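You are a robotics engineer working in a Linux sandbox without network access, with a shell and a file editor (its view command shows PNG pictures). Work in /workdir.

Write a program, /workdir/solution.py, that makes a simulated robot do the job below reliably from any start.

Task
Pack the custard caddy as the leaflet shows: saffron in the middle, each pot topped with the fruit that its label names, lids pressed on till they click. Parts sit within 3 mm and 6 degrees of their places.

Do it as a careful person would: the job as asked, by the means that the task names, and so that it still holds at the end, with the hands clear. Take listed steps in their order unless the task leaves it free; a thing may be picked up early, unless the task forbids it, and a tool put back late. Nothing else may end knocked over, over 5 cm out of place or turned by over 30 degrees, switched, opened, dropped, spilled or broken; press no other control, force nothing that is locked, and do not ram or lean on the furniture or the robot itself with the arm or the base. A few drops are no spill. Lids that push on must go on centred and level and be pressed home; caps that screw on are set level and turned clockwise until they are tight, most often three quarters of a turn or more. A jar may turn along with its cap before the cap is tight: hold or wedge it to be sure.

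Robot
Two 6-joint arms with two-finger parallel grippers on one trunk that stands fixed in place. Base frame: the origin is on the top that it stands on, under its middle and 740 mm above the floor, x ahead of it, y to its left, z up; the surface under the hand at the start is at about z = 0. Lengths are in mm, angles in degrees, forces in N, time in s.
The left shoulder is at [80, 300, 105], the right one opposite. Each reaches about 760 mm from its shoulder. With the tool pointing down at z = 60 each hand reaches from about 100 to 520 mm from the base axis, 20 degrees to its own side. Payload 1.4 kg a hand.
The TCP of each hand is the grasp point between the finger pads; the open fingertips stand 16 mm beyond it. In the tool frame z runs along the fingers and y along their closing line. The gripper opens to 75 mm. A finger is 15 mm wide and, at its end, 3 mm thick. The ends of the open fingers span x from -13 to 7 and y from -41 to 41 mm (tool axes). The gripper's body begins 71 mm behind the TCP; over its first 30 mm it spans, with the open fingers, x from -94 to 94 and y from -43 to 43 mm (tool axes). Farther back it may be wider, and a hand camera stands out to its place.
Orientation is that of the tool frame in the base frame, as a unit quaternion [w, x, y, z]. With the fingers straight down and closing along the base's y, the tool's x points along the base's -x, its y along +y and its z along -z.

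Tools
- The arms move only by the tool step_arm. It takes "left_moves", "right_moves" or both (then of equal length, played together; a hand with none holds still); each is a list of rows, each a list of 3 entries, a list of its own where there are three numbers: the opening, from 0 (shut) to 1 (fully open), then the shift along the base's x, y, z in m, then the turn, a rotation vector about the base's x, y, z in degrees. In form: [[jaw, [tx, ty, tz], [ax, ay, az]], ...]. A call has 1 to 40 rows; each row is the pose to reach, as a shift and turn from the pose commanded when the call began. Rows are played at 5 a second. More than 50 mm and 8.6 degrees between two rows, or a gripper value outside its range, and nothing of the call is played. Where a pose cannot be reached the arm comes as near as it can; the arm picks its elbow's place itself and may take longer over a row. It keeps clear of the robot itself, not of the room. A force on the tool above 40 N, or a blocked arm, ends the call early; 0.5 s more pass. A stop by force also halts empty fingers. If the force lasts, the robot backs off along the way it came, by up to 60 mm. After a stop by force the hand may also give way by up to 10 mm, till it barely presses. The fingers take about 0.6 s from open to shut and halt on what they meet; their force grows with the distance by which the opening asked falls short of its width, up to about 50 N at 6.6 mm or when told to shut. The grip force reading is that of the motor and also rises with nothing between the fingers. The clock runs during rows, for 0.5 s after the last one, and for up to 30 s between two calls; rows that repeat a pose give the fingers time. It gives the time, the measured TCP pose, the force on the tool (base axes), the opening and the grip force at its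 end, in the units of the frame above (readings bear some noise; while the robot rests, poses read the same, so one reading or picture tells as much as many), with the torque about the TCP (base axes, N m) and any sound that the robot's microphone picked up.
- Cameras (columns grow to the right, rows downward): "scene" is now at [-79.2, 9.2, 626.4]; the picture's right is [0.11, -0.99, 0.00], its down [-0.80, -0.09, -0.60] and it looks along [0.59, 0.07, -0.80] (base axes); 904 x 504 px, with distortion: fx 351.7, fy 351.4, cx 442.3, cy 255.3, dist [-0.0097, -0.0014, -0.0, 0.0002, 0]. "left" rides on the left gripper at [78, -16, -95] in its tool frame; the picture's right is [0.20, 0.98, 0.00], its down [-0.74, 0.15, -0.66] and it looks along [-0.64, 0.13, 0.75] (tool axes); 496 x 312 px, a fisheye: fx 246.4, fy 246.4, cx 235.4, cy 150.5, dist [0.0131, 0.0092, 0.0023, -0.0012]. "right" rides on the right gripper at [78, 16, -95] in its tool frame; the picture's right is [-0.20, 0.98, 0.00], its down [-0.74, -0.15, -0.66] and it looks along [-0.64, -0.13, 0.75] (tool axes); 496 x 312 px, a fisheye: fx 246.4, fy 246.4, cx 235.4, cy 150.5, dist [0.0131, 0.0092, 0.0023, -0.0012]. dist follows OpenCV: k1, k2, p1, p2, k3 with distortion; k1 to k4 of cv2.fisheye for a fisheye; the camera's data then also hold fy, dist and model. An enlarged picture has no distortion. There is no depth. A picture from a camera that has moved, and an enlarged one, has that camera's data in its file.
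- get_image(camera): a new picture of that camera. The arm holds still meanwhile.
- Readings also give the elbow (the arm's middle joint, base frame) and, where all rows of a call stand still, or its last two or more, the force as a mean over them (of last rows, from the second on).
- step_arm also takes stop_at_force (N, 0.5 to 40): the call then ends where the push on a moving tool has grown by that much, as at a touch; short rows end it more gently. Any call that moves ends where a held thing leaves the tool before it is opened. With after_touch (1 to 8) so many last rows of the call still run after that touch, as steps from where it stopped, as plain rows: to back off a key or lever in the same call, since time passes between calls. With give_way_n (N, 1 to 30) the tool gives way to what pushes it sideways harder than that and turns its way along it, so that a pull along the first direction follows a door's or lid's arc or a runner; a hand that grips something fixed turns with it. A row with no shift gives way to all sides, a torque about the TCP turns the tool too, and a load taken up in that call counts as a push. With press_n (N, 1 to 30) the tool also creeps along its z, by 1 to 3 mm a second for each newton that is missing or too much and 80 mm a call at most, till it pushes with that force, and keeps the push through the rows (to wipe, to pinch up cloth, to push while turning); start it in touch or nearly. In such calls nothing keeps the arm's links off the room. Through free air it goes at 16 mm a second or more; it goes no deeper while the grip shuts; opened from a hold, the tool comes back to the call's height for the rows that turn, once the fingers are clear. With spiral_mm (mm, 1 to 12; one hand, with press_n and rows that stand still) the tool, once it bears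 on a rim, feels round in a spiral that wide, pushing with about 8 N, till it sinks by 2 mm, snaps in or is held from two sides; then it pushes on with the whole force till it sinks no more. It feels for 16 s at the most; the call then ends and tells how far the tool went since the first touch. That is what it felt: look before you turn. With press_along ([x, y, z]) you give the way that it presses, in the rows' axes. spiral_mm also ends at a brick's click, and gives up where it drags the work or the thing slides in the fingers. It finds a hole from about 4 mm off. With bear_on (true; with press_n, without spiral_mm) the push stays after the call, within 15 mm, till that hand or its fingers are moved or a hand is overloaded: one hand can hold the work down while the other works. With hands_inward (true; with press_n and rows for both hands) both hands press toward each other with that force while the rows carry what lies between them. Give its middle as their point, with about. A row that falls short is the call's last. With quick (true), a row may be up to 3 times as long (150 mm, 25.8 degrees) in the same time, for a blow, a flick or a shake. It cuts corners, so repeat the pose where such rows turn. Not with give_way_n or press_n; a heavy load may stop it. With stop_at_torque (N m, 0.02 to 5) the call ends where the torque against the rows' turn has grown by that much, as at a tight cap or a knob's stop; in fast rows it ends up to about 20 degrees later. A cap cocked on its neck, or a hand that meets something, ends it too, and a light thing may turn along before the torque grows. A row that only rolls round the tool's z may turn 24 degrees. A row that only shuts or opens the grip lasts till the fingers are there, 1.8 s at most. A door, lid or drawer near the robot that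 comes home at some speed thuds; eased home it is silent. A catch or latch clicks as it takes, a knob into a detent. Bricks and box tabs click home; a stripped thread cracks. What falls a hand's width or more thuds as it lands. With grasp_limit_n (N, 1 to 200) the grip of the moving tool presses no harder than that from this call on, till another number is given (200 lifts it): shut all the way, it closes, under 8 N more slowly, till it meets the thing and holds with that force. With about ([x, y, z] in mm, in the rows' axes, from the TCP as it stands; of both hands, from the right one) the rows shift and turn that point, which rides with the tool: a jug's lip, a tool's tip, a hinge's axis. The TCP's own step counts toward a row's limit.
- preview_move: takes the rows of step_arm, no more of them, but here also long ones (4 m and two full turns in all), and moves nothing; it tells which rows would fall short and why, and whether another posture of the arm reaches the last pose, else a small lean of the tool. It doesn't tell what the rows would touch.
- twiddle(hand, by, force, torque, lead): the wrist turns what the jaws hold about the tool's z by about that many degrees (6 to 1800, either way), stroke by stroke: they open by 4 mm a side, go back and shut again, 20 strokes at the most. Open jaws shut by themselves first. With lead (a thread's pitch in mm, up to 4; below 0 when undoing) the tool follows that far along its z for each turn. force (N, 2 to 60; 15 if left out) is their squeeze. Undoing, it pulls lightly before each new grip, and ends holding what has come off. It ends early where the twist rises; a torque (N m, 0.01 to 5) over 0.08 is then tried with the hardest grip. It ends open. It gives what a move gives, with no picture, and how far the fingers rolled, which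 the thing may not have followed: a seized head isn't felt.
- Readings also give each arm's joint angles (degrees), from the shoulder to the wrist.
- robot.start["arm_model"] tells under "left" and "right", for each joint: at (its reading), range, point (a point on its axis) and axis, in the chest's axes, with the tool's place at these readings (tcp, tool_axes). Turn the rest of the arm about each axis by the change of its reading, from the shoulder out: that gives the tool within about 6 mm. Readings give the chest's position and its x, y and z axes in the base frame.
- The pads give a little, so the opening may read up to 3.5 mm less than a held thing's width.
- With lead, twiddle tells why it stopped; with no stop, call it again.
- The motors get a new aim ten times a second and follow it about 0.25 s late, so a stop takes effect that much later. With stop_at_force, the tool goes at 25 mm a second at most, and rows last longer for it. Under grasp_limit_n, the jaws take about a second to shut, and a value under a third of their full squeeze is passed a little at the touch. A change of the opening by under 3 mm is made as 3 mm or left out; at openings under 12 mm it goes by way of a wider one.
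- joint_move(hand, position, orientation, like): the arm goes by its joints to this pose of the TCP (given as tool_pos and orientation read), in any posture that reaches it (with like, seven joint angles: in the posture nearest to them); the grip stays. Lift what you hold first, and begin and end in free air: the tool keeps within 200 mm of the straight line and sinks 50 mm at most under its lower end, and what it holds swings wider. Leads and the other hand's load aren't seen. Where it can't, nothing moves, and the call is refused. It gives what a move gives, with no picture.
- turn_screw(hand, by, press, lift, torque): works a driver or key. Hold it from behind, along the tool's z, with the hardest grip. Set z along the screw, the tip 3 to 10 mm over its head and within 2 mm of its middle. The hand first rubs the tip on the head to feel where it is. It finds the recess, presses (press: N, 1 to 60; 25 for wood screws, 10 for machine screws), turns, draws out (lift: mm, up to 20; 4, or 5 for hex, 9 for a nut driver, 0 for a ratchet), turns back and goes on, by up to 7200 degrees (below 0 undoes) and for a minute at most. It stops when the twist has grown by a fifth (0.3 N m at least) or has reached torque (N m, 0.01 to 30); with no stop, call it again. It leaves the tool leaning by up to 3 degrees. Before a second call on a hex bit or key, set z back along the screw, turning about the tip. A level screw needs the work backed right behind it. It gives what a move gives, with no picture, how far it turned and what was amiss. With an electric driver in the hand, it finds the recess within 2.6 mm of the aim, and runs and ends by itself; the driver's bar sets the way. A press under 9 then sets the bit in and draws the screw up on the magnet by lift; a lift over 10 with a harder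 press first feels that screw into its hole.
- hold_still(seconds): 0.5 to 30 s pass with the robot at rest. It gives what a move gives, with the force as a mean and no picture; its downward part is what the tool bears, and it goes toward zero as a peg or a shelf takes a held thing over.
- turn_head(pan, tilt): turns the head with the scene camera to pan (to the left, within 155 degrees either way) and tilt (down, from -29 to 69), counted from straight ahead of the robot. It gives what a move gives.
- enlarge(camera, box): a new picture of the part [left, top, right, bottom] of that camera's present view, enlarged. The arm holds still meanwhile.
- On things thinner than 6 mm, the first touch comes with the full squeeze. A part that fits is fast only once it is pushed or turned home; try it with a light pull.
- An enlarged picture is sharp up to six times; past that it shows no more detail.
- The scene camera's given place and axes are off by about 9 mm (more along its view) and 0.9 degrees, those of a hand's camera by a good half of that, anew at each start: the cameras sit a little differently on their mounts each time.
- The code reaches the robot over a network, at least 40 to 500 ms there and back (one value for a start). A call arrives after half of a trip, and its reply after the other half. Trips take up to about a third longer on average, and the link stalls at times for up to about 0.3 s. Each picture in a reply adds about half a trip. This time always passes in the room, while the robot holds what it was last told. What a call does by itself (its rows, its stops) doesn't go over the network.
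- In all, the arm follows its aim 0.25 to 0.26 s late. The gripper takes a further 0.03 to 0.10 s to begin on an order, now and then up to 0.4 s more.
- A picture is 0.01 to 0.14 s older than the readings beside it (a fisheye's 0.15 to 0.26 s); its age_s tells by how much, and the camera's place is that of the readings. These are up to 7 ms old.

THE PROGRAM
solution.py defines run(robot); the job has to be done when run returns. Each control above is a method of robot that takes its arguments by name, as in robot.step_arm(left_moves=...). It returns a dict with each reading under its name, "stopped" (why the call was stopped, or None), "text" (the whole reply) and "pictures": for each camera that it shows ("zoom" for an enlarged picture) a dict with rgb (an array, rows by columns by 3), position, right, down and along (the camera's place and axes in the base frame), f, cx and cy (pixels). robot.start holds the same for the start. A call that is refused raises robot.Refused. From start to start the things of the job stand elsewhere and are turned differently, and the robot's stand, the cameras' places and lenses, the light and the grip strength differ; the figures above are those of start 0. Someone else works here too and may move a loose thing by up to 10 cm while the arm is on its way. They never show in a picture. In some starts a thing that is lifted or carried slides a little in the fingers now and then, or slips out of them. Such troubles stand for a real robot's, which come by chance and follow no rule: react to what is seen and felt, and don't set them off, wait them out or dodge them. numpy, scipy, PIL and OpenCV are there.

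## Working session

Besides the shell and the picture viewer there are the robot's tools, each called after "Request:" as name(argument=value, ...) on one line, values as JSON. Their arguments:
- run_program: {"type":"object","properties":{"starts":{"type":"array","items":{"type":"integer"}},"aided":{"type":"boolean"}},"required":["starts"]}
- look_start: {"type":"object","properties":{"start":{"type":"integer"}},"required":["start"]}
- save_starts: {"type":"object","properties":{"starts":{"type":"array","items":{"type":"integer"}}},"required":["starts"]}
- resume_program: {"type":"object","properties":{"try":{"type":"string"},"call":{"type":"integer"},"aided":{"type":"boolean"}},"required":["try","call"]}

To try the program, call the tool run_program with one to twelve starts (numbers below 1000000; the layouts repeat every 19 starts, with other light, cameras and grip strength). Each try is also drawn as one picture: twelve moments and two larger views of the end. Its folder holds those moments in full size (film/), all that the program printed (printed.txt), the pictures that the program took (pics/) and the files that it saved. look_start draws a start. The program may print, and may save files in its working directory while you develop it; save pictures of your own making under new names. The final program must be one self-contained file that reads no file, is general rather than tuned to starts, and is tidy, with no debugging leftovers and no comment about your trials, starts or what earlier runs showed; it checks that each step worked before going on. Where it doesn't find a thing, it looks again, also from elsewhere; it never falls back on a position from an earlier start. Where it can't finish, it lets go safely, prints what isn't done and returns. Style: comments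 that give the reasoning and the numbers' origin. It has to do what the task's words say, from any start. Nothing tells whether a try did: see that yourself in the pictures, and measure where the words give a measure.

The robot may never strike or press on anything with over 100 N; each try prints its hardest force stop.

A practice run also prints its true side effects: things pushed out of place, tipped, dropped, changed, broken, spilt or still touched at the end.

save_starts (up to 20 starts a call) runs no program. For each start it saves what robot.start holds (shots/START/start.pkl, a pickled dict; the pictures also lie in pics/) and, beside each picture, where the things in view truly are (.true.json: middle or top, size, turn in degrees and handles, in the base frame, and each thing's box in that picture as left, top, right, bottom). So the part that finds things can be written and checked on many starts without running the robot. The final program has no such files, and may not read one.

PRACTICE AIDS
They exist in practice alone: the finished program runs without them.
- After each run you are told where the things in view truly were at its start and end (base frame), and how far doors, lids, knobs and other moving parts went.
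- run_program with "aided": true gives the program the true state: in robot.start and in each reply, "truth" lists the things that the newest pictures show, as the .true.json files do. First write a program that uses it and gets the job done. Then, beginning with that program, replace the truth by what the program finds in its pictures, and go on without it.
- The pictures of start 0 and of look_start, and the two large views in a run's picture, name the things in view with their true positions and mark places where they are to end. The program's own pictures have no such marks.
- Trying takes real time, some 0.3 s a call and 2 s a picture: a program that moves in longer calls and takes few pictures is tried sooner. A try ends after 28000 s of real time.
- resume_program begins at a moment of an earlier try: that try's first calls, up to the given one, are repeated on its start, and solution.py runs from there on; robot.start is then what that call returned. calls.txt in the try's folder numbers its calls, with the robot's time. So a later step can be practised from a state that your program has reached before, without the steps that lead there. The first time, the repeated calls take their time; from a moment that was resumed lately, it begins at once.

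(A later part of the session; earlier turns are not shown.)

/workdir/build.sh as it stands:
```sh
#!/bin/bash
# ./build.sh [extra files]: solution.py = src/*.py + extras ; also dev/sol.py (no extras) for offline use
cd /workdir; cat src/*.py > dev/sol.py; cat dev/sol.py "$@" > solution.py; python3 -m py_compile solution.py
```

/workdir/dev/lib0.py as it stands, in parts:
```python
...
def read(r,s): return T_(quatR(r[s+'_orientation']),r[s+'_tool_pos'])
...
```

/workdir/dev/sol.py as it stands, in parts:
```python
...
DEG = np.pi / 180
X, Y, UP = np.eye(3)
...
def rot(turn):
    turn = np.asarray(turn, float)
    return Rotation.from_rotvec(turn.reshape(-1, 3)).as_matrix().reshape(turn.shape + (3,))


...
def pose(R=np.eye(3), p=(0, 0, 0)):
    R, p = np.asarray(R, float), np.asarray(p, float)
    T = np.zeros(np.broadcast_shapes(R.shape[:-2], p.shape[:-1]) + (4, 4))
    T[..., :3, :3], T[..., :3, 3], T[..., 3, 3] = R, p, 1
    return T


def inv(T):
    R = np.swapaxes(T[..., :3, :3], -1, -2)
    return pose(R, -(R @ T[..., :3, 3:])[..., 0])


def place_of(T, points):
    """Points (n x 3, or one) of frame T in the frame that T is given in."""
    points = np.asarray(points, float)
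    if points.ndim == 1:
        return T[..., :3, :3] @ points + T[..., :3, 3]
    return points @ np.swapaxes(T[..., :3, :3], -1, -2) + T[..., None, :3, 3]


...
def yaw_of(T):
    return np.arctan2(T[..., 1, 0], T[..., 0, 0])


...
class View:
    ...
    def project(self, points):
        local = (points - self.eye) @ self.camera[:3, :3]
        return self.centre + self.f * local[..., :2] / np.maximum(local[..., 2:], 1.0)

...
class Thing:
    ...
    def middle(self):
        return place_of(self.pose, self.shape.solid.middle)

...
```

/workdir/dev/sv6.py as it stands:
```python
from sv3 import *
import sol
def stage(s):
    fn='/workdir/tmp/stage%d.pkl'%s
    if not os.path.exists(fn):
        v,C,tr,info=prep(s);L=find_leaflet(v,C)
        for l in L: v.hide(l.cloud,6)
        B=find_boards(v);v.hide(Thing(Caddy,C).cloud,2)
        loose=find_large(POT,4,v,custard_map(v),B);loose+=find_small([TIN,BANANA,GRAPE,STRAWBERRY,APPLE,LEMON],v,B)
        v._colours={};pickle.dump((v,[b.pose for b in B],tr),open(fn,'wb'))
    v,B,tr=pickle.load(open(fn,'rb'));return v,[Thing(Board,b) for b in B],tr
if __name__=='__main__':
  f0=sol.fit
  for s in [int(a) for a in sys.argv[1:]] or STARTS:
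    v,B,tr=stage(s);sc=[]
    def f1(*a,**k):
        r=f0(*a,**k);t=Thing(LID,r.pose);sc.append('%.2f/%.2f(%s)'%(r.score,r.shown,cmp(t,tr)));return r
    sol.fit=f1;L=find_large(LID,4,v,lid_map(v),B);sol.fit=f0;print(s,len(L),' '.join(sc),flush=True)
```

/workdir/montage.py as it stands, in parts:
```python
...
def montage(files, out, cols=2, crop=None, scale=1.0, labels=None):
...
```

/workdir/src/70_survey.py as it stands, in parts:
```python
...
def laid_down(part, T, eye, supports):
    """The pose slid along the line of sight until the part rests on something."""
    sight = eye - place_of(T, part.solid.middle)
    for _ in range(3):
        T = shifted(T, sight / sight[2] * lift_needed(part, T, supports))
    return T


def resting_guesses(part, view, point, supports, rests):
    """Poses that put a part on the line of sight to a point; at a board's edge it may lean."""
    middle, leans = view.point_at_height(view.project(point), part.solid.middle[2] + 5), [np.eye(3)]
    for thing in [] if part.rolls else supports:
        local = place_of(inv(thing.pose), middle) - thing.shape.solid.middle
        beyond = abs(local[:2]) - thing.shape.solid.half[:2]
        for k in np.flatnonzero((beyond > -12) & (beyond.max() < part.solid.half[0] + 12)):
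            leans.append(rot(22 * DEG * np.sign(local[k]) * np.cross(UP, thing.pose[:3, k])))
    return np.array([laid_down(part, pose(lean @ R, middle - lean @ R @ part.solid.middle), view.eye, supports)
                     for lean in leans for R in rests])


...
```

```bash
cd /workdir && python3 - <<'E'
import re
p='src/70_survey.py';s=open(p).read()
old=s[s.index('    for thing in [] if part.rolls else supports:'):s.index('    return np.array([laid_down(part, pose(lean @ R')]
new='''    for thing in [] if part.rolls else supports:
        local = place_of(inv(thing.pose), middle) - thing.shape.solid.middle
        beyond = abs(local[:2]) - thing.shape.solid.half[:2]
        # The edge bears the part somewhere between its middle and its rim.
        slant = np.arcsin(min(2 * thing.shape.solid.half[2] / (1.6 * part.solid.half[0]), 0.6))
        for k in np.flatnonzero((beyond > -12) & (beyond.max() < part.solid.half[0] + 12)):
            leans.append(rot(slant * np.sign(local[k]) * np.cross(UP, thing.pose[:3, k])))
'''
open(p,'w').write(s.replace(old,new))
E
./build.sh dev/trace.py; cd dev; python3 sv6.py 96 98 106 
```

```text
96 3 0.19/0.62(128/-10) 0.15/0.54(797/0) 0.19/0.46(1108/0) 0.34/1.00(11/-10) 0.80/1.00(3/0) 0.79/0.99(2/0) 0.81/1.00(3/0) 0.15/1.00(793/0) 0.20/0.54(762/0) 0.25/0.44(1043/1) 0.34/0.43(121/79) 0.20/0.94(783/90) 0.24/0.43(1081/90) 0.31/1.00(1/79) 0.14/0.96(796/90) 0.28/0.66(760/90) 0.15/0.88(1012/90) 0.24/0.65(99/-11)
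98 3 0.13/0.85(943/-12) 0.32/1.00(10/-11) 0.74/1.00(4/-0) 0.13/0.85(939/-12) 0.78/1.00(3/0) 0.08/0.94(254/-18) 0.77/1.00(3/0) 0.12/0.59(996/0) 0.12/0.92(237/-18) 0.09/0.75(283/-18) 0.22/0.56(936/78) 0.31/1.00(2/78) 0.19/0.66(932/78) 0.12/0.93(259/72) 0.09/0.57(985/90) 0.14/0.99(214/-17) 0.16/0.66(264/72) 0.17/1.00(700/89) 0.19/0.67(937/78) 0.13/0.61(955/90)
106 3 0.29/1.00(11/-9) 0.73/1.00(2/0) 0.13/0.58(264/-10) 0.80/1.00(1/0) 0.78/0.97(2/0) 0.05/0.95(277/-10) 0.14/0.64(138/-10) 0.06/0.95(245/-10) 0.18/0.62(948/0) 0.08/0.59(294/-10) 0.24/1.00(13/-9) 0.17/0.60(235/80) 0.13/0.76(289/-10) 0.17/0.65(147/80) 0.13/0.76(246/-10) 0.23/0.54(941/90) 0.14/0.49(313/80)
```

```bash
cd /workdir/dev && cat > /tmp/x.py <<'E'
from sv6 import *
ims=[]
for s in (96,98,106):
    v,B,tr=stage(s)
    x=[t for t in tr if t['name']=='dome lid' and t['tilt']>5]
    print(s,[(t['centre'],t['tilt']) for t in x],[(b.middle.round(),round(yaw_of(b.pose)/DEG)) for b in B],[(t['centre'],t['yaw']) for t in tr if 'board' in t['name']])
    im=np.clip(v.rgb[...,::-1]*(170/np.median(v.rgb,(0,1))[::-1]),0,255).astype(np.uint8)
    for t in B: cv2.polylines(im,[cv2.convexHull(v.project(t.cloud).astype(np.int32))],True,(0,0,255),1)
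    for t in x[:2]:
        p=v.project(np.array(t['centre'],float)).astype(int);ims.append(cv2.resize(im[p[1]-110:p[1]+110,p[0]-110:p[0]+110],(400,400)))
montage(ims,'../tmp/m0.png',4)
E
cp /tmp/x.py x.py; python3 x.py
```

```text
96 [([297.0, -576.0, 27.0], 11)] [(array([ 321., -418.,    5.]), 87), (array([321., 178.,   5.]), 90)] [([323.0, -419.0, 5.0], -93.0), ([318.0, 175.0, 5.0], -90.0)]
98 [([314.0, -423.0, 29.0], 18), ([498.0, -275.0, 27.0], 12)] [(array([ 351., -280.,    5.]), 90), (array([379., 278.,   5.]), 90)] [([355.0, -283.0, 5.0], -90.0), ([374.0, 277.0, 5.0], -89.0)]
106 [([517.0, -346.0, 26.0], 10), ([238.0, -424.0, 26.0], 10)] [(array([ 367., -274.,    5.]), 90), (array([369., 276.,   5.]), 90)] [([368.0, 275.0, 5.0], -90.0), ([368.0, -275.0, 5.0], -90.0)]
```

View /workdir/tmp/m0.png

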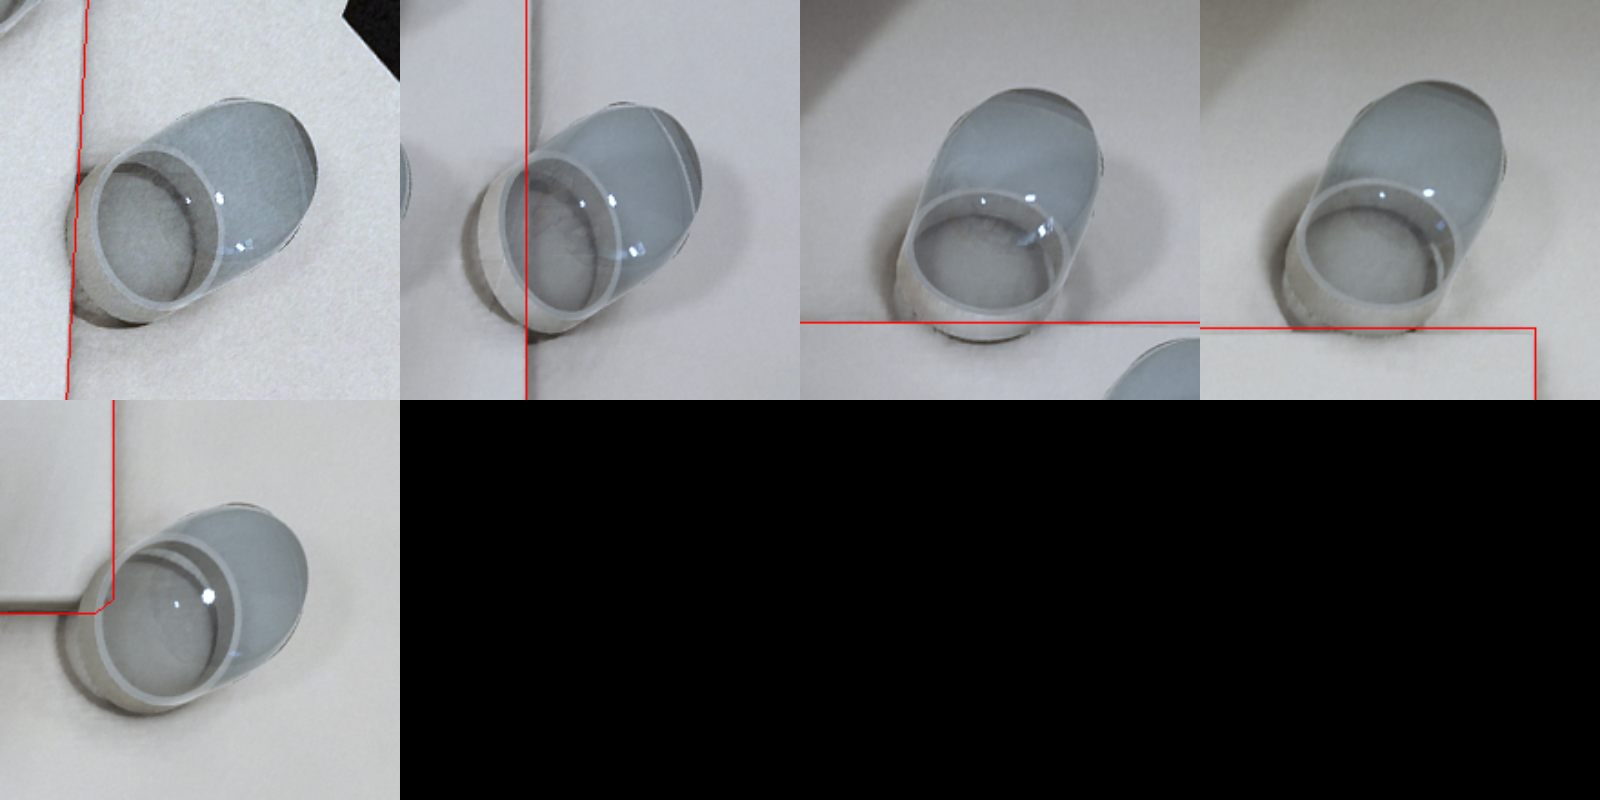

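```bash
cd /workdir && sed -i 's/(beyond.max() < part.solid.half\[0\] + 12)/(beyond.max() < 2 * part.solid.half[0])/' src/70_survey.py && ./build.sh dev/trace.py; cd dev; python3 sv6.py 96 98 106; rm -f ../tmp/world*.pkl;  (timeout 500 python3 pl1.py 95 96 97 98 99 100 101 102 103 > ../tmp/a.txt 2>&1 & timeout 500 python3 pl1.py 104 105 106 107 108 109 110 111 112 113 > ../tmp/b.txt 2>&1; wait); cat ../tmp/a.txt ../tmp/b.txt
```

```text
96 4 0.19/0.62(128/-10) 0.15/0.54(797/0) 0.19/0.46(1108/0) 0.74/1.00(2/-0) 0.80/1.00(3/0) 0.79/0.99(2/0) 0.81/1.00(3/0)
98 4 0.13/0.85(943/-12) 0.65/1.00(2/-0) 0.74/1.00(4/-0) 0.13/0.85(939/-12) 0.78/1.00(3/0) 0.08/0.94(254/-18) 0.77/1.00(3/0)
106 4 0.61/1.00(1/0) 0.73/1.00(2/0) 0.13/0.58(264/-10) 0.80/1.00(1/0) 0.78/0.97(2/0)
95 1 2 14 pot 1/0 pot 2/1 pot 2/1 pot 1/0 ban 1/1 app 1/1 str 2/0 tin 1/-0 gra 3/0 lem  lid 3/0 lid 3/0 lid 2/0 lid 2/0
layout 0 tin l8|pot l4|pot l3|pot l3|pot l3|app r18 l7|str r8|ban r14|gra r8|lid r6|lid r5|lid r4|lid r4 21s
96 1 2 14 pot 1/0 pot 0/0 pot 1/1 pot 5/15 ban 1/-7 str 1/0 gra 0/0 app 0/0 lem  tin 1/0 lid 1/-0 lid 1/0 lid 1/0 lid 1/0
layout 1 tin l4|pot r4|pot l5|pot l4|pot l5|app r7|ban r9|str r7|gra r9|lid r3|lid r4|lid r4|lid r4 17s
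97 1 2 14 pot 2/0 pot 4/0 pot 1/0 pot 5/3 str 1/0 ban 2/0 gra 2/-42 app 2/0 lem  tin 2/7 lid 1/1 lid 1/0 lid 2/0 lid 2/0
layout 2 tin r3|pot l4|pot l3|pot l3|pot l4|app r9|ban l10|str r6|gra r7|lid r5|lid r4|lid r4|lid r4 15s
98 1 2 14 pot 2/1 pot 3/1 pot 2/0 pot 3/0 str 1/0 ban 1/0 gra 1/0 app 2/1 tin 4/0 lem  lid 2/-0 lid 4/-0 lid 3/0 lid 3/0
layout 3 tin l3|pot l4|pot l4|pot l3|pot l3|app l8|str l6|ban l10|gra r7|lid r4|lid r4|lid r5|lid r4 13s
99 1 2 14 pot 1/1 pot 1/0 pot 1/0 pot 1/1 str 2/0 gra 1/0 ban 3/-7 app 2/2 tin 1/0 lem  lid 1/0 lid 1/0 lid 2/0 lid 1/0
layout 4 tin l3|pot l6|pot l4|pot l4|pot l3|app NONE|ban l30 r8|str r7|gra r7|lid r5|lid r4|lid r4|lid r4 17s
100 1 2 14 pot 4/1 pot 2/1 pot 2/1 pot 2/0 ban 3/0 app 1/0 str 2/0 gra 2/-2 lem  tin 2/0 lid 3/0 lid 3/-0 lid 2/0 lid 2/0
layout 5 tin l3|pot l5|pot l3|pot l3|pot l6|ban l8|gra r8|app r18 r6|str r6|lid r3|lid r4|lid r4|lid r4 22s
101 1 2 14 pot 3/1 pot 3/1 pot 2/1 pot 4/1 str 3/0 gra 0/0 ban 4/-2 app 2/-0 tin 1/0 lem 2/0 lid 2/0 lid 3/0 lid 2/0 lid 2/0
layout 6 tin r4|pot l3|pot l3|pot l3|pot l3|app NONE|str l6|ban l39 l8|gra l7|lid r5|lid r5|lid r5|lid r4 16s
102 1 2 14 pot 2/1 pot 0/1 pot 1/0 pot 1/0 ban 1/0 str 1/0 app 1/0 gra 1/0 lem 1/1 tin 1/0 lid 1/1 lid 1/0 lid 1/0 lid 1/0
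layout 7 tin l4|pot l3|pot l3|pot l3|pot l6|app l9|str l6|ban l8|gra r7|lid r4|lid r5|lid r4|lid r4 15s
103 1 2 14 pot 1/0 pot 2/0 pot 2/1 pot 2/1 str 2/0 ban 2/2 gra 3/0 app 2/1 lem  tin 2/0 lid 1/1 lid 2/0 lid 2/0 lid 2/0
layout 8 tin l3|pot l5|pot l3|pot l3|pot l3|ban l11|gra r7|app r8|str r6|lid r5|lid r4|lid r4|lid r4 13s
104 1 2 14 pot 2/0 pot 3/0 pot 2/0 pot 2/0 str 1/0 ban 2/2 app 2/2 tin 2/-0 gra 1/0 lem  lid 2/0 lid 3/0 lid 2/0 lid 2/0
layout 9 tin l7|pot l4|pot l3|pot l3|pot l3|app r24 l6|str r7|ban r8|gra r8|lid r5|lid r4|lid r4|lid r4 27s
105 1 2 14 pot 2/1 pot 2/2 pot 1/1 pot 2/0 app 0/1 str 1/0 ban 1/1 gra 0/0 lem 1/1 tin 1/1 lid 1/0 lid 1/0 lid 1/0 lid 1/0
layout 10 tin l3|pot l3|pot l3|pot l3|pot l5|app r21 l5|str l6|ban l8|gra r7|lid r6|lid r5|lid r5|lid r4 21s
106 1 2 14 pot 1/2 pot 0/0 pot 0/0 pot 1/-1 ban 1/0 str 1/0 app 1/1 gra 0/0 tin 1/0 lem  lid 0/0 lid 1/0 lid 1/0 lid 1/0
layout 11 tin l3|pot l5|pot l3|pot l4|pot l5|app r16h3 l7|ban l10|str l6|gra r8|lid r4|lid r3|lid r4|lid r4 20s
107 1 2 14 pot 0/1 pot 1/1 pot 0/1 pot 1/-2 ban 1/1 str 1/0 app 0/1 gra 1/0 lem 1/1 tin 1/0 lid 0/0 lid 1/-0 lid 1/0 lid 1/0
layout 12 tin l3|pot l3|pot l3|pot l3|pot l4|app r18 l6|str l9|ban l8|gra r7|lid r6|lid r6|lid r5|lid r4 19s
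108 1 2 14 pot 2/1 pot 14/1 pot 1/0 pot 2/-2 ban 3/0 gra 1/0 app 1/1 str 1/0 tin 2/-1 lem  lid 2/-0 lid 2/0 lid 2/0 lid 1/0
layout 13 tin l27 l2|pot l3|pot l3|pot l3|pot l3|app l10|str r8|ban l8|gra r7|lid r4|lid r5|lid r4|lid r4 17s
109 1 2 14 pot 3/1 pot 2/1 pot 2/1 pot 2/0 ban 2/-0 gra 2/0 app 1/3 str 2/0 tin 2/0 lem  lid 2/0 lid 2/0 lid 1/0 lid 1/0
layout 14 tin l3|pot l4|pot l3|pot l3|pot l5|app NONE|ban l44 l31 r8|str r6|gra r7|lid r5|lid r5|lid r4|lid r5 28s
110 1 2 14 pot 1/1 pot 1/1 pot 1/0 pot 0/1 ban 0/0 str 1/0 app 3/6 gra 1/0 lem  tin 1/0 lid 1/0 lid 1/0 lid 1/0 lid 1/0
layout 15 tin l3|pot l4|pot l3|pot l3|pot l6|app r29 r10|str r6|ban l9|gra r7|lid r4|lid r4|lid r4|lid r5 23s
111 1 2 14 pot 4/1 pot 3/1 pot 4/1 pot 2/0 ban 3/1 str 2/0 app 2/-2 gra 2/0 lem  tin 2/0 lid 3/0 lid 2/0 lid 3/0 lid 2/0
layout 16 tin l4|pot r5|pot l5|pot l4|pot l6|str r6|app r20 r6|gra r7|ban l22 r8|lid r4|lid r4|lid r4|lid r4 30s
112 1 2 14 pot 2/0 pot 0/0 pot 0/1 pot 0/0 str 1/0 ban 1/1 app 1/1 gra 1/0 lem  tin 1/0 lid 1/0 lid 1/0 lid 1/0 lid 1/0
layout 17 tin r3|pot l4|pot l3|pot l4|pot l5|app l10h2|str r6|ban l9|gra r7|lid r5|lid r4|lid r4|lid r4 15s
113 1 2 14 pot 2/1 pot 1/1 pot 1/1 pot 1/0 ban 1/0 str 1/0 gra 1/0 app 1/2 tin 1/0 lem 1/1 lid 1/0 lid 1/0 lid 1/0 lid 1/0
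layout 18 tin l3|pot l3|pot l3|pot l3|pot l5|str r17 l6|gra l6|app r9|ban l8|lid l5|lid r5|lid r5|lid r5 38s
```

Request:
run_program(starts=[3,7], aided=true)

```text
start 3: the program ran to its end; ended at 628 s after 404 calls; force stops 0; side effects: none; picture: runs/019_start3/film.png
truly, at the start (base frame, mm): custard caddy middle [363.0, 14.0, 15.0], turned -91.0 degrees; saffron tin middle [390.0, 449.0, 20.0], turned 40.0 degrees; custard pot middle [433.0, 356.0, 37.0], turned -167.0 degrees; custard pot middle [324.0, 273.0, 37.0], turned 91.0 degrees; custard pot middle [222.0, 379.0, 31.0], turned 118.0 degrees; custard pot middle [424.0, 274.0, 37.0], turned 91.0 degrees; ripe strawberry middle [225.0, -103.0, 14.0], turned 10.0 degrees; seedless grape middle [342.0, -161.0, 21.0], turned 149.0 degrees; apple piece middle [254.0, -193.0, 21.0], turned -147.0 degrees; banana slice middle [476.0, 206.0, 18.0], turned 97.0 degrees; dome lid middle [312.0, -320.0, 32.0], turned -16.0 degrees; dome lid middle [314.0, -423.0, 29.0], turned -79.0 degrees; dome lid middle [409.0, -331.0, 32.0], turned 77.0 degrees; dome lid middle [498.0, -275.0, 27.0], turned 10.0 degrees; lid board middle [355.0, -283.0, 5.0], turned -90.0 degrees; pot board middle [374.0, 277.0, 5.0], turned -89.0 degrees
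truly, at the end (base frame, mm): custard caddy middle [363.0, 14.0, 15.0], turned -91.0 degrees; saffron tin middle [365.0, 13.0, 31.0], turned -30.0 degrees; custard pot middle [415.0, 63.0, 38.0], turned 132.0 degrees; custard pot middle [414.0, -37.0, 38.0], turned 59.0 degrees; custard pot middle [316.0, 64.0, 38.0], turned 70.0 degrees; custard pot middle [314.0, -36.0, 38.0], turned 39.0 degrees; ripe strawberry middle [315.0, 67.0, 69.0], turned 3.0 degrees; seedless grape middle [342.0, -161.0, 21.0], turned 149.0 degrees; apple piece middle [417.0, 62.0, 66.0], turned -91.0 degrees; banana slice middle [412.0, -39.0, 63.0], turned 45.0 degrees; dome lid middle [312.0, -320.0, 32.0], turned -16.0 degrees; dome lid middle [314.0, -423.0, 29.0], turned -79.0 degrees; dome lid middle [409.0, -331.0, 32.0], turned 77.0 degrees; dome lid middle [498.0, -275.0, 27.0], turned 10.0 degrees; lid board middle [355.0, -283.0, 5.0], turned -90.0 degrees; pot board middle [374.0, 277.0, 5.0], turned -90.0 degrees
Starting afresh: the banana can't be gripped.
Starting afresh: no banana is in sight.
Starting afresh: no banana is in sight.
Starting afresh: no banana is in sight.
Starting afresh: no banana is in sight.
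Starting afresh: no banana is in sight.
Starting afresh: no banana is in sight.
Starting afresh: no banana is in sight.
calls 404 real 604 cpu 91

start 7: the program ran to its end; ended at 819 s after 498 calls; force stops 0; side effects: none; picture: runs/019_start7/film.png
truly, at the start (base frame, mm): custard caddy middle [317.0, 50.0, 15.0], turned -90.0 degrees; saffron tin middle [211.0, 299.0, 30.0], turned 140.0 degrees; custard pot middle [362.0, 453.0, 37.0], turned -159.0 degrees; custard pot middle [280.0, 331.0, 37.0], turned 90.0 degrees; custard pot middle [471.0, 351.0, 32.0], turned -100.0 degrees; custard pot middle [372.0, 362.0, 37.0], turned 7.0 degrees; ripe strawberry middle [140.0, -117.0, 14.0], turned -11.0 degrees; seedless grape middle [279.0, -403.0, 11.0], turned -22.0 degrees; apple piece middle [367.0, -116.0, 21.0], turned -113.0 degrees; banana slice middle [169.0, 134.0, 8.0], turned -58.0 degrees; dome lid middle [267.0, -269.0, 32.0], turned 90.0 degrees; dome lid middle [362.0, -370.0, 27.0], turned 149.0 degrees; dome lid middle [367.0, -211.0, 32.0], turned 87.0 degrees; dome lid middle [467.0, -281.0, 22.0], turned -19.0 degrees; lemon wedge middle [329.0, 242.0, 20.0], turned 175.0 degrees; pot board middle [330.0, 335.0, 5.0], turned -90.0 degrees
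truly, at the end (base frame, mm): custard caddy middle [318.0, 50.0, 15.0], turned -90.0 degrees; saffron tin middle [319.0, 50.0, 31.0], turned 70.0 degrees; custard pot middle [269.0, 0.0, 38.0], turned 120.0 degrees; custard pot middle [370.0, 100.0, 38.0], turned 59.0 degrees; custard pot middle [270.0, 101.0, 38.0], turned -104.0 degrees; custard pot middle [370.0, -1.0, 38.0], turned -53.0 degrees; ripe strawberry middle [269.0, 102.0, 69.0], turned 1.0 degrees; seedless grape middle [279.0, -403.0, 11.0], turned -22.0 degrees; apple piece middle [371.0, 99.0, 66.0], turned -91.0 degrees; banana slice middle [369.0, -2.0, 63.0], turned 147.0 degrees; dome lid middle [267.0, -269.0, 32.0], turned 90.0 degrees; dome lid middle [362.0, -370.0, 27.0], turned 149.0 degrees; dome lid middle [367.0, -211.0, 32.0], turned 87.0 degrees; dome lid middle [467.0, -281.0, 22.0], turned -19.0 degrees; caddy leaflet middle [568.0, 52.0, 133.0], turned -89.0 degrees; lemon wedge middle [329.0, 242.0, 20.0], turned 175.0 degrees
Starting afresh: the banana can't be put there from this grip.
Starting afresh: the banana can't be put there from this grip.
Starting afresh: the banana can't be put there from this grip.
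Starting afresh: the banana can't be put there from this grip.
Starting afresh: the banana can't be put there from this grip.
Starting afresh: the banana can't be put there from this grip.
Starting afresh: the banana can't be put there from this grip.
Starting afresh: the banana can't be gripped.
calls 498 real 745 cpu 122
```

```bash
cd /workdir && cut -c1-230 runs/019_start3/trace.txt | grep -v ' caddy caddy' | head -130
```

```text
15 survey cad[364,5,14] pot[430,264,37] pot[441,346,37] pot[330,265,37] pot[230,372,31] str[225,-110,14] ban[481,195,18] gra[341,-169,21] app[252,-200,21] tin[399,440,19] lem[379,175,20] lid[495,-286,27] lid[308,-430,29] lid[404,-
34 calibrated left fingers 0.86 resid [0.4 0.7 0.8 0.9 0.5 1.  0.5 0.8]
55 calibrated right fingers 0.88 resid [0.4 0.6 0.5 0.6 0.4 0.4 0.7 0.3]
55 plan tin middle cost 2.6 left final (True, True, 0) lean 8 at [399. 440.  19.]
58 inspect tin sc 0.47 sh 1.00 d [0.9 1.3 4.5] [ 1.2 -0.6 -0.4] tilt 1
60 inspect tin sc 0.55 sh 1.00 d [-0.1 -1.2 -0.4] [0.3 0.  0. ] tilt 1
63 before grip [2.1 0.6 0.8] [ 0.1 -0.2 -0. ] F [-0.9, -0.2, -1.0] w 56.2   
64 gripped w 34.3 f 17.2
66 in hand tin sc 0.59 sh 0.75 d [-1.2 -1.1 -1.6] [ 0.2 -0.4 -0. ] tilt 2
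69 in hand tin sc 0.58 sh 0.75 d [-1.4  0.8 -1.8] [-0. -0. -0.] tilt 1
72 in hand tin sc 0.61 sh 0.75 d [-1.7  0.9 -1.3] [-0.6 -0.2 -0. ] tilt 1
76 above [-0.2  0.3 -0.1] [ 0.1 -0.  -0. ] F [-1.8, 1.9, -1.6] w 34.3   
77 down [-1.1  0.7  3.1] [-0.2 -0.1 -0. ] F [1.7, -0.3, 4.7] w 34.3   
81 placed tin sc 0.53 sh 1.00 d [-1.1  0.1  2. ] [-0.9 -1.7 -0. ] tilt 2 TRUE tilt 0 z [11.0, 50.0] local [ 1.  -0.5 31. ] yaw 61 seen [-0.1 -1.1 32.4] yaw 20
81 plan pot banana cost 3.6 left final (True, True, 0) lean 15 at [330. 265.  37.]
83 inspect pot sc 0.42 sh 1.00 d [2.5 1.3 0.2] [ 1.   0.4 -0. ] tilt 1
85 inspect pot sc 0.33 sh 1.00 d [-1.  -0.8 -0.3] [-0.3 -0.   0. ] tilt 1
87 before grip [ 0.4 -0.9 -0.7] [-0.  0. -0.] F [0.5, 1.0, 1.3] w 74.9   
88 gripped w 55.4 f 16.5
90 in hand pot sc 0.57 sh 0.75 d [-0.5  0.4 -0. ] [-0.4 -0.6  0. ] tilt 1
92 in hand pot sc 0.53 sh 0.75 d [-0.4  0.5  0. ] [-0.2 -0.4 -0. ] tilt 0
95 in hand pot sc 0.52 sh 0.75 d [-0.3  0.5 -0.2] [ 0.  -0.4 -0. ] tilt 1
99 above [ 0.4 -0.3 -0.8] [-0.1 -0.   0.1] F [2.1, -2.4, -0.8] w 55.4   
100 down [0.1 0.5 1.4] [-0.2 -0.2  0.1] F [2.5, -2.8, 0.8] w 55.4   
104 placed pot sc 0.56 sh 1.00 d [-0.8 -0.1 -0. ] [0.4 0.5 0. ] tilt 1 TRUE tilt 0 z [11.0, 64.0] local [50.1 49.4 38. ] yaw 150 seen [50.2 49.2 37.7] yaw 60
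104 plan pot apple cost 3.4 left final (True, True, 0) lean 15 at [441. 346.  37.]
106 inspect pot sc 0.48 sh 1.00 d [2.4 3.4 0.9] [ 0.9 -0.6  0. ] tilt 0
108 inspect pot sc 0.42 sh 1.00 d [-0.7 -1.  -0.7] [-0.   0.2  0. ] tilt 0
111 before grip [ 0.6 -0.3 -1.2] [-0.1  0.2 -0.1] F [-0.6, 0.2, -0.6] w 74.5   
112 gripped w 55.4 f 16.6
114 in hand pot sc 0.56 sh 0.75 d [-0.8 -0.3  0.1] [0.  0.2 0. ] tilt 1
117 in hand pot sc 0.57 sh 0.77 d [-0.7  0.5 -0.1] [ 0.6  0.6 -0. ] tilt 1
120 in hand pot sc 0.58 sh 0.74 d [-0.8  0.6  0.2] [ 0.2  0.4 -0. ] tilt 1
123 above [ 0.3 -0.  -0.2] [-0.1  0.  -0. ] F [-1.0, 1.0, -1.6] w 55.4   
124 down [-0.5 -0.1  1. ] [ 0.1 -0.1  0.2] F [2.5, -0.9, 2.1] w 55.4   
128 placed pot sc 0.55 sh 1.00 d [-0.8 -0.4  0.3] [ 0.2  0.3 -0. ] tilt 0 TRUE tilt 0 z [11.0, 64.0] local [-49.9  48.6  38. ] yaw -137 seen [-49.6  49.3  38. ] yaw 30
128 plan pot grape cost 3.2 left final (True, True, 0) lean 15 at [430. 264.  37.]
130 inspect pot sc 0.46 sh 1.00 d [1.9 1.2 0.3] [ 0.  -0.7 -0. ] tilt 0
132 inspect pot sc 0.42 sh 1.00 d [-0.5 -0.6  0. ] [-0.   0.3  0. ] tilt 0
135 before grip [ 0.  -0.1  0.9] [ 0.   0.4 -0.1] F [-1.4, 0.9, -0.9] w 74.5   
136 gripped w 55.8 f 16.4
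138 in hand pot sc 0.60 sh 0.77 d [-0.6  0.2  0. ] [ 0.2 -0.1 -0. ] tilt 0
141 in hand pot sc 0.53 sh 0.78 d [-0.3  0.6 -0. ] [-0.5 -0.6  0. ] tilt 0
144 in hand pot sc 0.51 sh 0.78 d [-0.3  0.6  0.3] [-0.3 -0.3  0. ] tilt 0
149 above [ 0.5 -0.4  1.5] [-0.2 -0.2  0.1] F [0.5, 1.1, -1.9] w 55.8   
150 down [ 0.3 -0.1  1.6] [-0.   0.  -0.3] F [1.0, -1.0, 1.8] w 55.8   
154 placed pot sc 0.49 sh 1.00 d [0.  0.1 0. ] [-0.4  1.3  0. ] tilt 1 TRUE tilt 0 z [11.0, 64.0] local [ 50.8 -50.6  38. ] yaw 130 seen [ 49.9 -50.   37.7] yaw 40
154 plan pot strawberry cost 3.0 left final (True, True, 0) lean 0 at [230. 372.  31.]
156 inspect pot sc 0.51 sh 1.00 d [1.2 0.6 0.8] [2.3 1.4 0.4] tilt 8
158 inspect pot sc 0.48 sh 1.00 d [1.  2.6 0.1] [-2.2 -1.8 -0.3] tilt 10
160 inspect pot sc 0.53 sh 1.00 d [-0.3 -2.8  0.2] [1.4 1.8 0.2] tilt 8
162 inspect pot sc 0.42 sh 1.00 d [-0.8 -0.2 -0.3] [ 0.2 -0.3  0. ] tilt 9
163 before grip [ 0.2  0.7 -0.8] [-0.2  0.3 -0.1] F [-0.3, 0.0, 0.9] w 74.5   
164 gripped w 56.2 f 16.7
166 in hand pot sc 0.54 sh 0.83 d [ 0.7 -0.6 -2.8] [-0.1  8.7  0.1] tilt 1
168 in hand pot sc 0.38 sh 0.76 d [-1.8  1.2 -2. ] [-1.6 -1.  -0. ] tilt 10
171 in hand pot sc 0.41 sh 0.79 d [-1.7  0.9 -2.1] [ 0.9 -0.3 -0. ] tilt 2
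174 above [0.4 0.1 0.3] [-0.3 -0.5 -0.2] F [1.4, -2.4, -1.6] w 56.2   
175 down [ 2.2 -0.1  4.4] [-0.5 -0.8  0.1] F [0.2, -0.1, 1.6] w 56.2   
179 placed pot sc 0.50 sh 1.00 d [-0.   0.7  0.5] [ 2.1 -0.2 -0. ] tilt 2 TRUE tilt 0 z [11.0, 64.0] local [-49.2 -50.4  38. ] yaw 161 seen [-50.7 -50.   38.2] yaw 40
179 plan apple apple cost 8.3 left final (True, False, 0) lean 22 at [ 252. -200.   21.]
181 inspect apple sc 0.63 sh 1.00 d [-2.3 -1.9  1.4] [0.2 0.5 0.5] tilt 1
183 inspect apple sc 0.38 sh 1.00 d [-0.2  0.5 -0.9] [ 0.  -0.   0.2] tilt 1
185 before grip [ 0.6 -0.3 -0.8] [0.3 0.1 0.1] F [0.2, 0.7, -0.6] w 56.2   
186 gripped w 35.5 f 3.5
188 in hand apple sc 0.87 sh 0.79 d [-0.7  0.4 -1.1] [ 0.8  0.8 -0.1] tilt 2
190 in hand apple sc 0.88 sh 0.80 d [-0.6 -0.2 -1.2] [-0.2  0.9 -0.1] tilt 0
193 in hand apple sc 0.90 sh 0.79 d [-0.8 -0.2 -1.1] [-0.2  1.1 -0. ] tilt 0
195 above [-0.6  0.2 -0. ] [ 0. -0.  0.] F [-0.1, -0.9, 0.3] w 35.5   
196 down [-0.8  1.6 -1.4] [0.  0.2 0.1] F [-0.1, 0.2, -0.1] w 35.5   
198 down [0.1 0.5 0.2] [ 0.2  0.2 -0.3] F [-0.2, 0.4, -0.6] w 35.5   
202 placed apple sc 0.91 sh 1.00 d [3.7 1.4 0.5] [0.3 3.1 0.3] tilt 3 TRUE tilt 0 z [55.0, 77.0] local [-52.   52.6  66. ] yaw 1 seen [-51.6  53.7  65.7] yaw 1
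202 plan apple apple cost 7.0 left final (True, False, 3) lean 22 at [424.  55.  65.]
204 inspect apple sc 0.88 sh 1.00 d [-0.4 -1.9  0.4] [ 0.2 -0.1  0.2] tilt 3
207 inspect apple sc 0.88 sh 1.00 d [-0.2  1.8  0.3] [-0.   0.2  0.1] tilt 3
212 before grip [ 0.6  0.1 -0.4] [ 0.1 -0.  -0.3] F [-1.6, 0.4, -0.8] w 44.5   
213 gripped w 35.5 f 4.8
215 in hand apple sc 0.81 sh 0.93 d [-1.5 -0.2 -0.2] [0.1 1.7 0.1] tilt 5
217 in hand apple sc 0.89 sh 0.91 d [-1.5 -0.2 -0.3] [0.3 1.8 0.5] tilt 1
220 in hand apple sc 0.88 sh 0.91 d [-1.6 -0.2 -0.3] [0.5 1.9 0.7] tilt 1
222 above [-0.3 -0.1 -0.5] [ 0.  -0.2  0.1] F [1.5, -0.2, -0.1] w 35.5   
223 down [-0.7  0.3 -0.9] [-0.1 -0.2 -0.3] F [0.0, 0.0, 0.7] w 35.5   
227 down [-0.5 -0.8  2. ] [-0.4 -0.4 -0.1] F [0.3, 0.1, -0.9] w 35.5   
231 placed apple sc 0.90 sh 1.00 d [ 2.7 -0.5  0.4] [ 0.1  3.  -1.1] tilt 3 TRUE tilt 0 z [55.0, 77.0] local [-50.   51.6  66. ] yaw -1 seen [-49.6  52.7  65.7] yaw -1
231 plan apple apple cost 6.9 left final (True, False, 3) lean 22 at [422.  52.  65.]
233 inspect apple sc 0.89 sh 1.00 d [-0.4 -1.3  0.2] [-0.4  0.2 -0.1] tilt 3
236 inspect apple sc 0.90 sh 1.00 d [-0.1  1.2  0.4] [0.1 0.1 0. ] tilt 3
241 before grip [-0.6 -1.2 -0.3] [-0.1 -0.4 -0.1] F [-0.1, -0.7, 0.3] w 42.5   
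242 gripped w 35.5 f 7.9
244 in hand apple sc 0.81 sh 0.85 d [-1.  -0.1  0.7] [-0.2  1.8 -0.3] tilt 5
246 in hand apple sc 0.88 sh 0.88 d [-1.2 -0.1  0.7] [0.3 1.5 0.6] tilt 1
249 in hand apple sc 0.87 sh 0.85 d [-1.4 -0.2  0.8] [-0.2  1.7 -0.2] tilt 0
250 above [-0.7  0.2  0.4] [-0.5 -0.1 -0.6] F [1.0, -1.4, 1.2] w 35.5   
251 down [-3.3  0.6 -1.8] [-0.3  0.2 -0.4] F [0.5, 0.0, 0.3] w 35.5   
255 down [-0.3 -0.2  1.1] [ 0.  -0.1  0.1] F [-0.3, 1.2, -0.2] w 35.5   
259 placed apple sc 0.87 sh 1.00 d [ 3.3 -0.   0.4] [-0.3  3.3  0.7] tilt 3 TRUE tilt 0 z [55.0, 77.0] local [-50.   52.6  66. ] yaw 1 seen [-50.1  53.3  65.7] yaw 0
259 plan apple apple cost 7.0 left final (True, False, 3) lean 22 at [423.  53.  65.]
261 inspect apple sc 0.88 sh 1.00 d [-0.1 -1.9  0.3] [ 0.2 -0.1  0.3] tilt 3
264 inspect apple sc 0.87 sh 1.00 d [-0.4  2.   0.4] [-0.   0.2 -0. ] tilt 3
271 before grip [ 0.9 -0.9  0.5] [-0.2 -0.1 -0.2] F [0.4, 0.6, -0.9] w 42.1   
272 gripped w 35.9 f 2.2
274 in hand apple sc 0.83 sh 0.94 d [-1.9 -0.2 -0. ] [-0.2  2.  -0.6] tilt 5
276 in hand apple sc 0.89 sh 0.93 d [-2.  -0.2 -0.1] [0.6 1.8 0.7] tilt 1
279 in hand apple sc 0.87 sh 0.94 d [-2.1 -0.2  0. ] [-0.2  1.7 -0.3] tilt 0
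282 above [-0.  -0.6 -0.3] [-0.1 -0.   0. ] F [-1.3, 1.0, -0.7] w 35.9   
283 down [-1.1  0.2 -1.8] [0.3 0.3 0.1] F [0.8, -0.2, 0.3] w 35.9   
287 down [ 0.6 -0.8  0.7] [-0.1 -0.4  0. ] F [1.1, -1.0, 0.5] w 35.9   
291 placed apple sc 0.82 sh 1.00 d [ 1.6 -0.9  0.3] [0.1 3.1 0. ] tilt 3 TRUE tilt 0 z [55.0, 77.0] local [-48.9  50.7  66. ] yaw 0 seen [-49.2  51.6  65.5] yaw -0
291 plan strawberry strawberry cost 5.6 left final (True, False, 0) lean 15 at [ 225. -110.   14.]
293 inspect strawberry sc 0.71 sh 1.00 d [-2.3 -2.  -0.2] [ 0.   0.  -2.3] tilt 0
295 inspect strawberry sc 0.60 sh 1.00 d [ 1.8  1.7 -0.2] [0.  0.  1.6] tilt 0
297 before grip [ 0.1  0.2 -0.5] [-0.1 -0.1 -0.1] F [-0.9, 2.0, 0.9] w 49.5   
298 gripped w 29.2 f 7.3
300 in hand strawberry sc 0.92 sh 0.59 d [0.5 0.1 0.4] [ 0.  -0.   0.1] tilt 0
302 in hand strawberry sc 0.79 sh 0.59 d [0.5 0.  0.4] [ 0.  -0.   0.2] tilt 0
305 in hand strawberry sc 0.84 sh 0.59 d [ 0.5 -0.1  0.3] [-0.   0.   0.1] tilt 0
306 above [0.4 0.2 0.5] [-0.2 -0.1 -0.3] F [0.9, -0.2, -0.2] w 29.2   
307 down [ 1.1 -0.3 -1.1] [-0.4 -0.4  0.1] F [-0.6, -0.6, 0.7] w 29.2   
309 down [ 0.2  0.8 -0.2] [0.1 0.2 0.1] F [-1.3, 0.4, -1.2] w 29.2   
313 placed strawberry sc 0.86 sh 1.00 d [-0.2  0.4  0. ] [ 0.   0.  -1.6] tilt 0 TRUE tilt 0 z [55.0, 84.0] local [-52.2 -51.4  69. ] yaw 94 seen [-51.3 -49.7  68.7] yaw 88
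313 plan banana banana cost 8.9 left final (True, True, 0) lean 15 at [481. 195.  18.]
315 inspect banana sc 0.84 sh 1.00 d [1.7 1.  1.1] [ 0.2 -0.3  0. ] tilt 0
317 inspect banana sc 0.79 sh 1.00 d [-0.8 -0.9 -0.3] [0.5 0.1 0. ] tilt 1
319 before grip [-0.  -0.2 -1.3] [ 0.3  0.1 -0.1] F [-0.4, -0.1, 0.0] w 49.1   
320 gripped w 24.2 f 4.9
322 in hand banana sc 0.70 sh 0.53 d [ 1.2  0.  -1.2] [-2.5  0.2 -0. ] tilt 1
324 in hand banana sc 0.63 sh 0.54 d [ 1.1 -0.5 -0.9] [-1.6  1.8 -0. ] tilt 0
327 in hand banana sc 0.58 sh 0.49 d [ 0.6  0.2 -0.1] [0.2 0.2 0. ] tilt 2
331 above [ 0.3 -0.4 -0.6] [-0.1  0.2 -0.1] F [1.2, -1.0, 0.1] w 24.2   
332 down [-1.1 -0.1 -0.2] [ 0.   0.2 -0.2] F [1.9, -1.7, 1.2] w 24.2   
```

```bash
cd /workdir && cut -c1-230 runs/019_start7/trace.txt | grep -E 'placed|plan|TROUBLE|slip|gripped|banana' | head -70
```

```text
57 plan tin middle cost 3.9 left final (True, True, 0) lean 8 at [229. 311.  29.]
65 gripped w 35.0 f 17.5
80 placed tin sc 0.51 sh 1.00 d [-1.3  0.2  1.9] [-1.3 -1.6 -0. ] tilt 2 TRUE tilt 0 z [11.0, 50.0] local [ 0.  -1.5 31. ] yaw 160 seen [-0.1 -1.3 32.3] yaw 20
80 plan pot banana cost 3.4 left final (True, True, 0) lean 15 at [390. 373.  37.]
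87 gripped w 55.1 f 17.6
105 placed pot sc 0.54 sh 1.00 d [-0.1 -0.5  0.1] [0.6 0.1 0. ] tilt 1 TRUE tilt 0 z [11.0, 64.0] local [51.  49.5 38. ] yaw 37 seen [50.5 50.  37.8] yaw 30
105 plan pot apple cost 3.2 left final (True, True, 0) lean 8 at [298. 343.  37.]
113 gripped w 55.5 f 17.7
128 placed pot sc 0.51 sh 1.00 d [-1.2 -0.1 -0.4] [0.6 2.1 0. ] tilt 2 TRUE tilt 0 z [11.0, 64.0] local [-50.   49.5  38. ] yaw 149 seen [-49.8  48.9  37.3] yaw 60
128 plan pot grape cost 3.3 left final (True, True, 0) lean 15 at [381. 464.  37.]
136 gripped w 55.1 f 17.6
152 placed pot sc 0.44 sh 1.00 d [-0.9  1.3  0. ] [ 2.9 -0.2  0. ] tilt 3 TRUE tilt 0 z [11.0, 64.0] local [ 50.  -51.5  38. ] yaw -150 seen [ 48.8 -51.   37.7] yaw 10
152 plan pot strawberry cost 5.6 left final (True, True, 0) lean 30 at [489. 361.  33.]
160 gripped w 55.1 f 16.5
185 placed pot sc 0.52 sh 1.00 d [-0.6  0.7  0.6] [-0.6  0.6 -0. ] tilt 1 TRUE tilt 0 z [11.0, 64.0] local [-51.  -50.5  38. ] yaw -14 seen [-50.6 -50.6  38.3] yaw 85
185 plan apple apple cost 8.5 left final (True, False, 0) lean 22 at [ 383. -105.   21.]
193 gripped w 35.7 f 2.8
212 placed apple sc 0.88 sh 1.00 d [4.6 0.9 0.5] [-0.3  3.   0.9] tilt 3 TRUE tilt 0 z [55.0, 77.0] local [-51.   53.5  66. ] yaw 1 seen [-50.9  54.6  65.8] yaw 1
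212 plan apple apple cost 6.8 left final (True, False, 3) lean 22 at [393. 113.  65.]
223 gripped w 35.3 f 7.5
241 placed apple sc 0.87 sh 1.00 d [ 1.8 -0.5  0.4] [-0.5  3.6 -0.5] tilt 4 TRUE tilt 0 z [55.0, 77.0] local [-49.   50.5  66. ] yaw -1 seen [-49.5  51.7  65.6] yaw -1
241 plan strawberry strawberry cost 5.7 left final (True, False, 0) lean 15 at [ 157. -106.   14.]
247 gripped w 29.3 f 5.7
264 placed strawberry sc 0.84 sh 1.00 d [-0.8  0.4  0. ] [ 0.   0.  -2.6] tilt 0 TRUE tilt 0 z [55.0, 84.0] local [-52.  -51.5  69. ] yaw 91 seen [-51.4 -50.3  68.7] yaw 87
264 plan banana banana cost 8.0 left final (True, True, 0) lean 15 at [186. 146.   8.]
266 inspect banana sc 0.89 sh 1.00 d [-0.2  0.3  0.8] [-1.2 -1.3  0. ] tilt 2
269 inspect banana sc 0.71 sh 1.00 d [-0.4 -1.  -0.1] [2.4 0.9 0. ] tilt 1
272 inspect banana sc 0.84 sh 1.00 d [ 0.   0.7 -0.1] [-2.5 -0.  -0. ] tilt 1
276 inspect banana sc 0.73 sh 1.00 d [ 0.5 -0.6  0. ] [ 1.7 -0.7  0. ] tilt 1
280 gripped w 23.9 f 4.2
282 in hand banana sc 0.50 sh 0.54 d [1.1 0.9 0.9] [0.2 0.1 0. ] tilt 1
284 in hand banana sc 0.71 sh 0.57 d [ 3.1  3.2 -2.6] [ 9.1 -6.2 -0.1] tilt 11
285 TROUBLE the banana can't be put there from this grip
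300 plan banana banana cost 8.0 right final (True, True, 0) lean 15 at [ 313. -124.   18.]
302 inspect banana sc 0.76 sh 1.00 d [-0.3 -0.6  0.7] [ 0.4 -0.5 -0. ] tilt 1
304 inspect banana sc 0.70 sh 1.00 d [-0.3  0.1  0.4] [-0.   0.3 -0. ] tilt 0
306 inspect banana sc 0.71 sh 1.00 d [ 0.1 -0.4  0. ] [-0.  -0.2 -0. ] tilt 1
308 gripped w 23.9 f 5.0
310 in hand banana sc 0.57 sh 0.53 d [ 1.9 -0.9  1.6] [ 0.1 -0.1  0. ] tilt 1
312 in hand banana sc 0.72 sh 0.49 d [ 2.7  3.3 -1.2] [ 8.1 -5.7 -0.1] tilt 10
313 TROUBLE the banana can't be put there from this grip
328 plan banana banana cost 7.9 right final (True, True, 0) lean 15 at [ 312. -125.   18.]
330 inspect banana sc 0.77 sh 1.00 d [-0.3 -0.6  0.5] [ 0.4 -0.3 -0. ] tilt 0
332 inspect banana sc 0.75 sh 1.00 d [-0.3  0.1  0.4] [-0.1 -0.3 -0. ] tilt 1
336 gripped w 23.9 f 4.1
338 in hand banana sc 0.49 sh 0.63 d [ 2.8  1.7 -5.5] [ 6.4 -8.1  0.1] tilt 11
341 in hand banana sc 0.63 sh 0.60 d [-0.1  1.7 -5. ] [8.9 4.6 0.3] tilt 3
342 TROUBLE the banana can't be put there from this grip
358 plan banana banana cost 7.9 right final (True, True, 0) lean 15 at [ 310. -120.   18.]
360 inspect banana sc 0.75 sh 1.00 d [-0.2 -0.4  0.6] [ 0.3 -0.5 -0. ] tilt 1
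362 inspect banana sc 0.75 sh 1.00 d [-0.3 -0.5  0.1] [-0.2 -0.  -0. ] tilt 1
366 gripped w 24.7 f 3.7
368 in hand banana sc 0.52 sh 0.63 d [ 3.2  2.  -3.4] [ 5.9 -8.3  0. ] tilt 11
368 TROUBLE the banana can't be put there from this grip
383 plan banana banana cost 7.9 right final (True, True, 0) lean 15 at [ 296. -136.   18.]
385 inspect banana sc 0.74 sh 1.00 d [-0.2 -0.7  0.7] [ 0.3 -0.5  0. ] tilt 1
387 inspect banana sc 0.74 sh 1.00 d [-0.5  0.2  0. ] [-0.1  0.1 -0. ] tilt 0
391 gripped w 23.6 f 4.7
393 in hand banana sc 0.46 sh 0.60 d [-0.1 -1.4 -1. ] [-0.   0.4  0. ] tilt 0
395 in hand banana sc 0.59 sh 0.60 d [ 2.3  2.6 -5. ] [ 8.9 -5.9  0.2] tilt 11
396 TROUBLE the banana can't be put there from this grip
411 plan banana banana cost 8.0 right final (True, True, 0) lean 15 at [ 315. -123.   18.]
413 inspect banana sc 0.76 sh 1.00 d [-0.3 -0.6  0.6] [ 0.4 -0.4  0. ] tilt 0
415 inspect banana sc 0.69 sh 1.00 d [-0.3  0.5  0.1] [-0.2  0.  -0. ] tilt 0
417 gripped w 23.9 f 5.7
419 in hand banana sc 0.58 sh 0.53 d [ 1.6 -0.9  1.7] [ 0.3 -0.1 -0. ] tilt 1
421 in hand banana sc 0.71 sh 0.49 d [ 2.8  3.1 -1. ] [ 7.8 -6.5  0. ] tilt 10
422 TROUBLE the banana can't be put there from this grip
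437 plan banana banana cost 8.0 right final (True, True, 0) lean 15 at [ 311. -121.   18.]
439 inspect banana sc 0.75 sh 1.00 d [-0.5 -0.6  0.5] [ 0.3 -0.5  0. ] tilt 1
```

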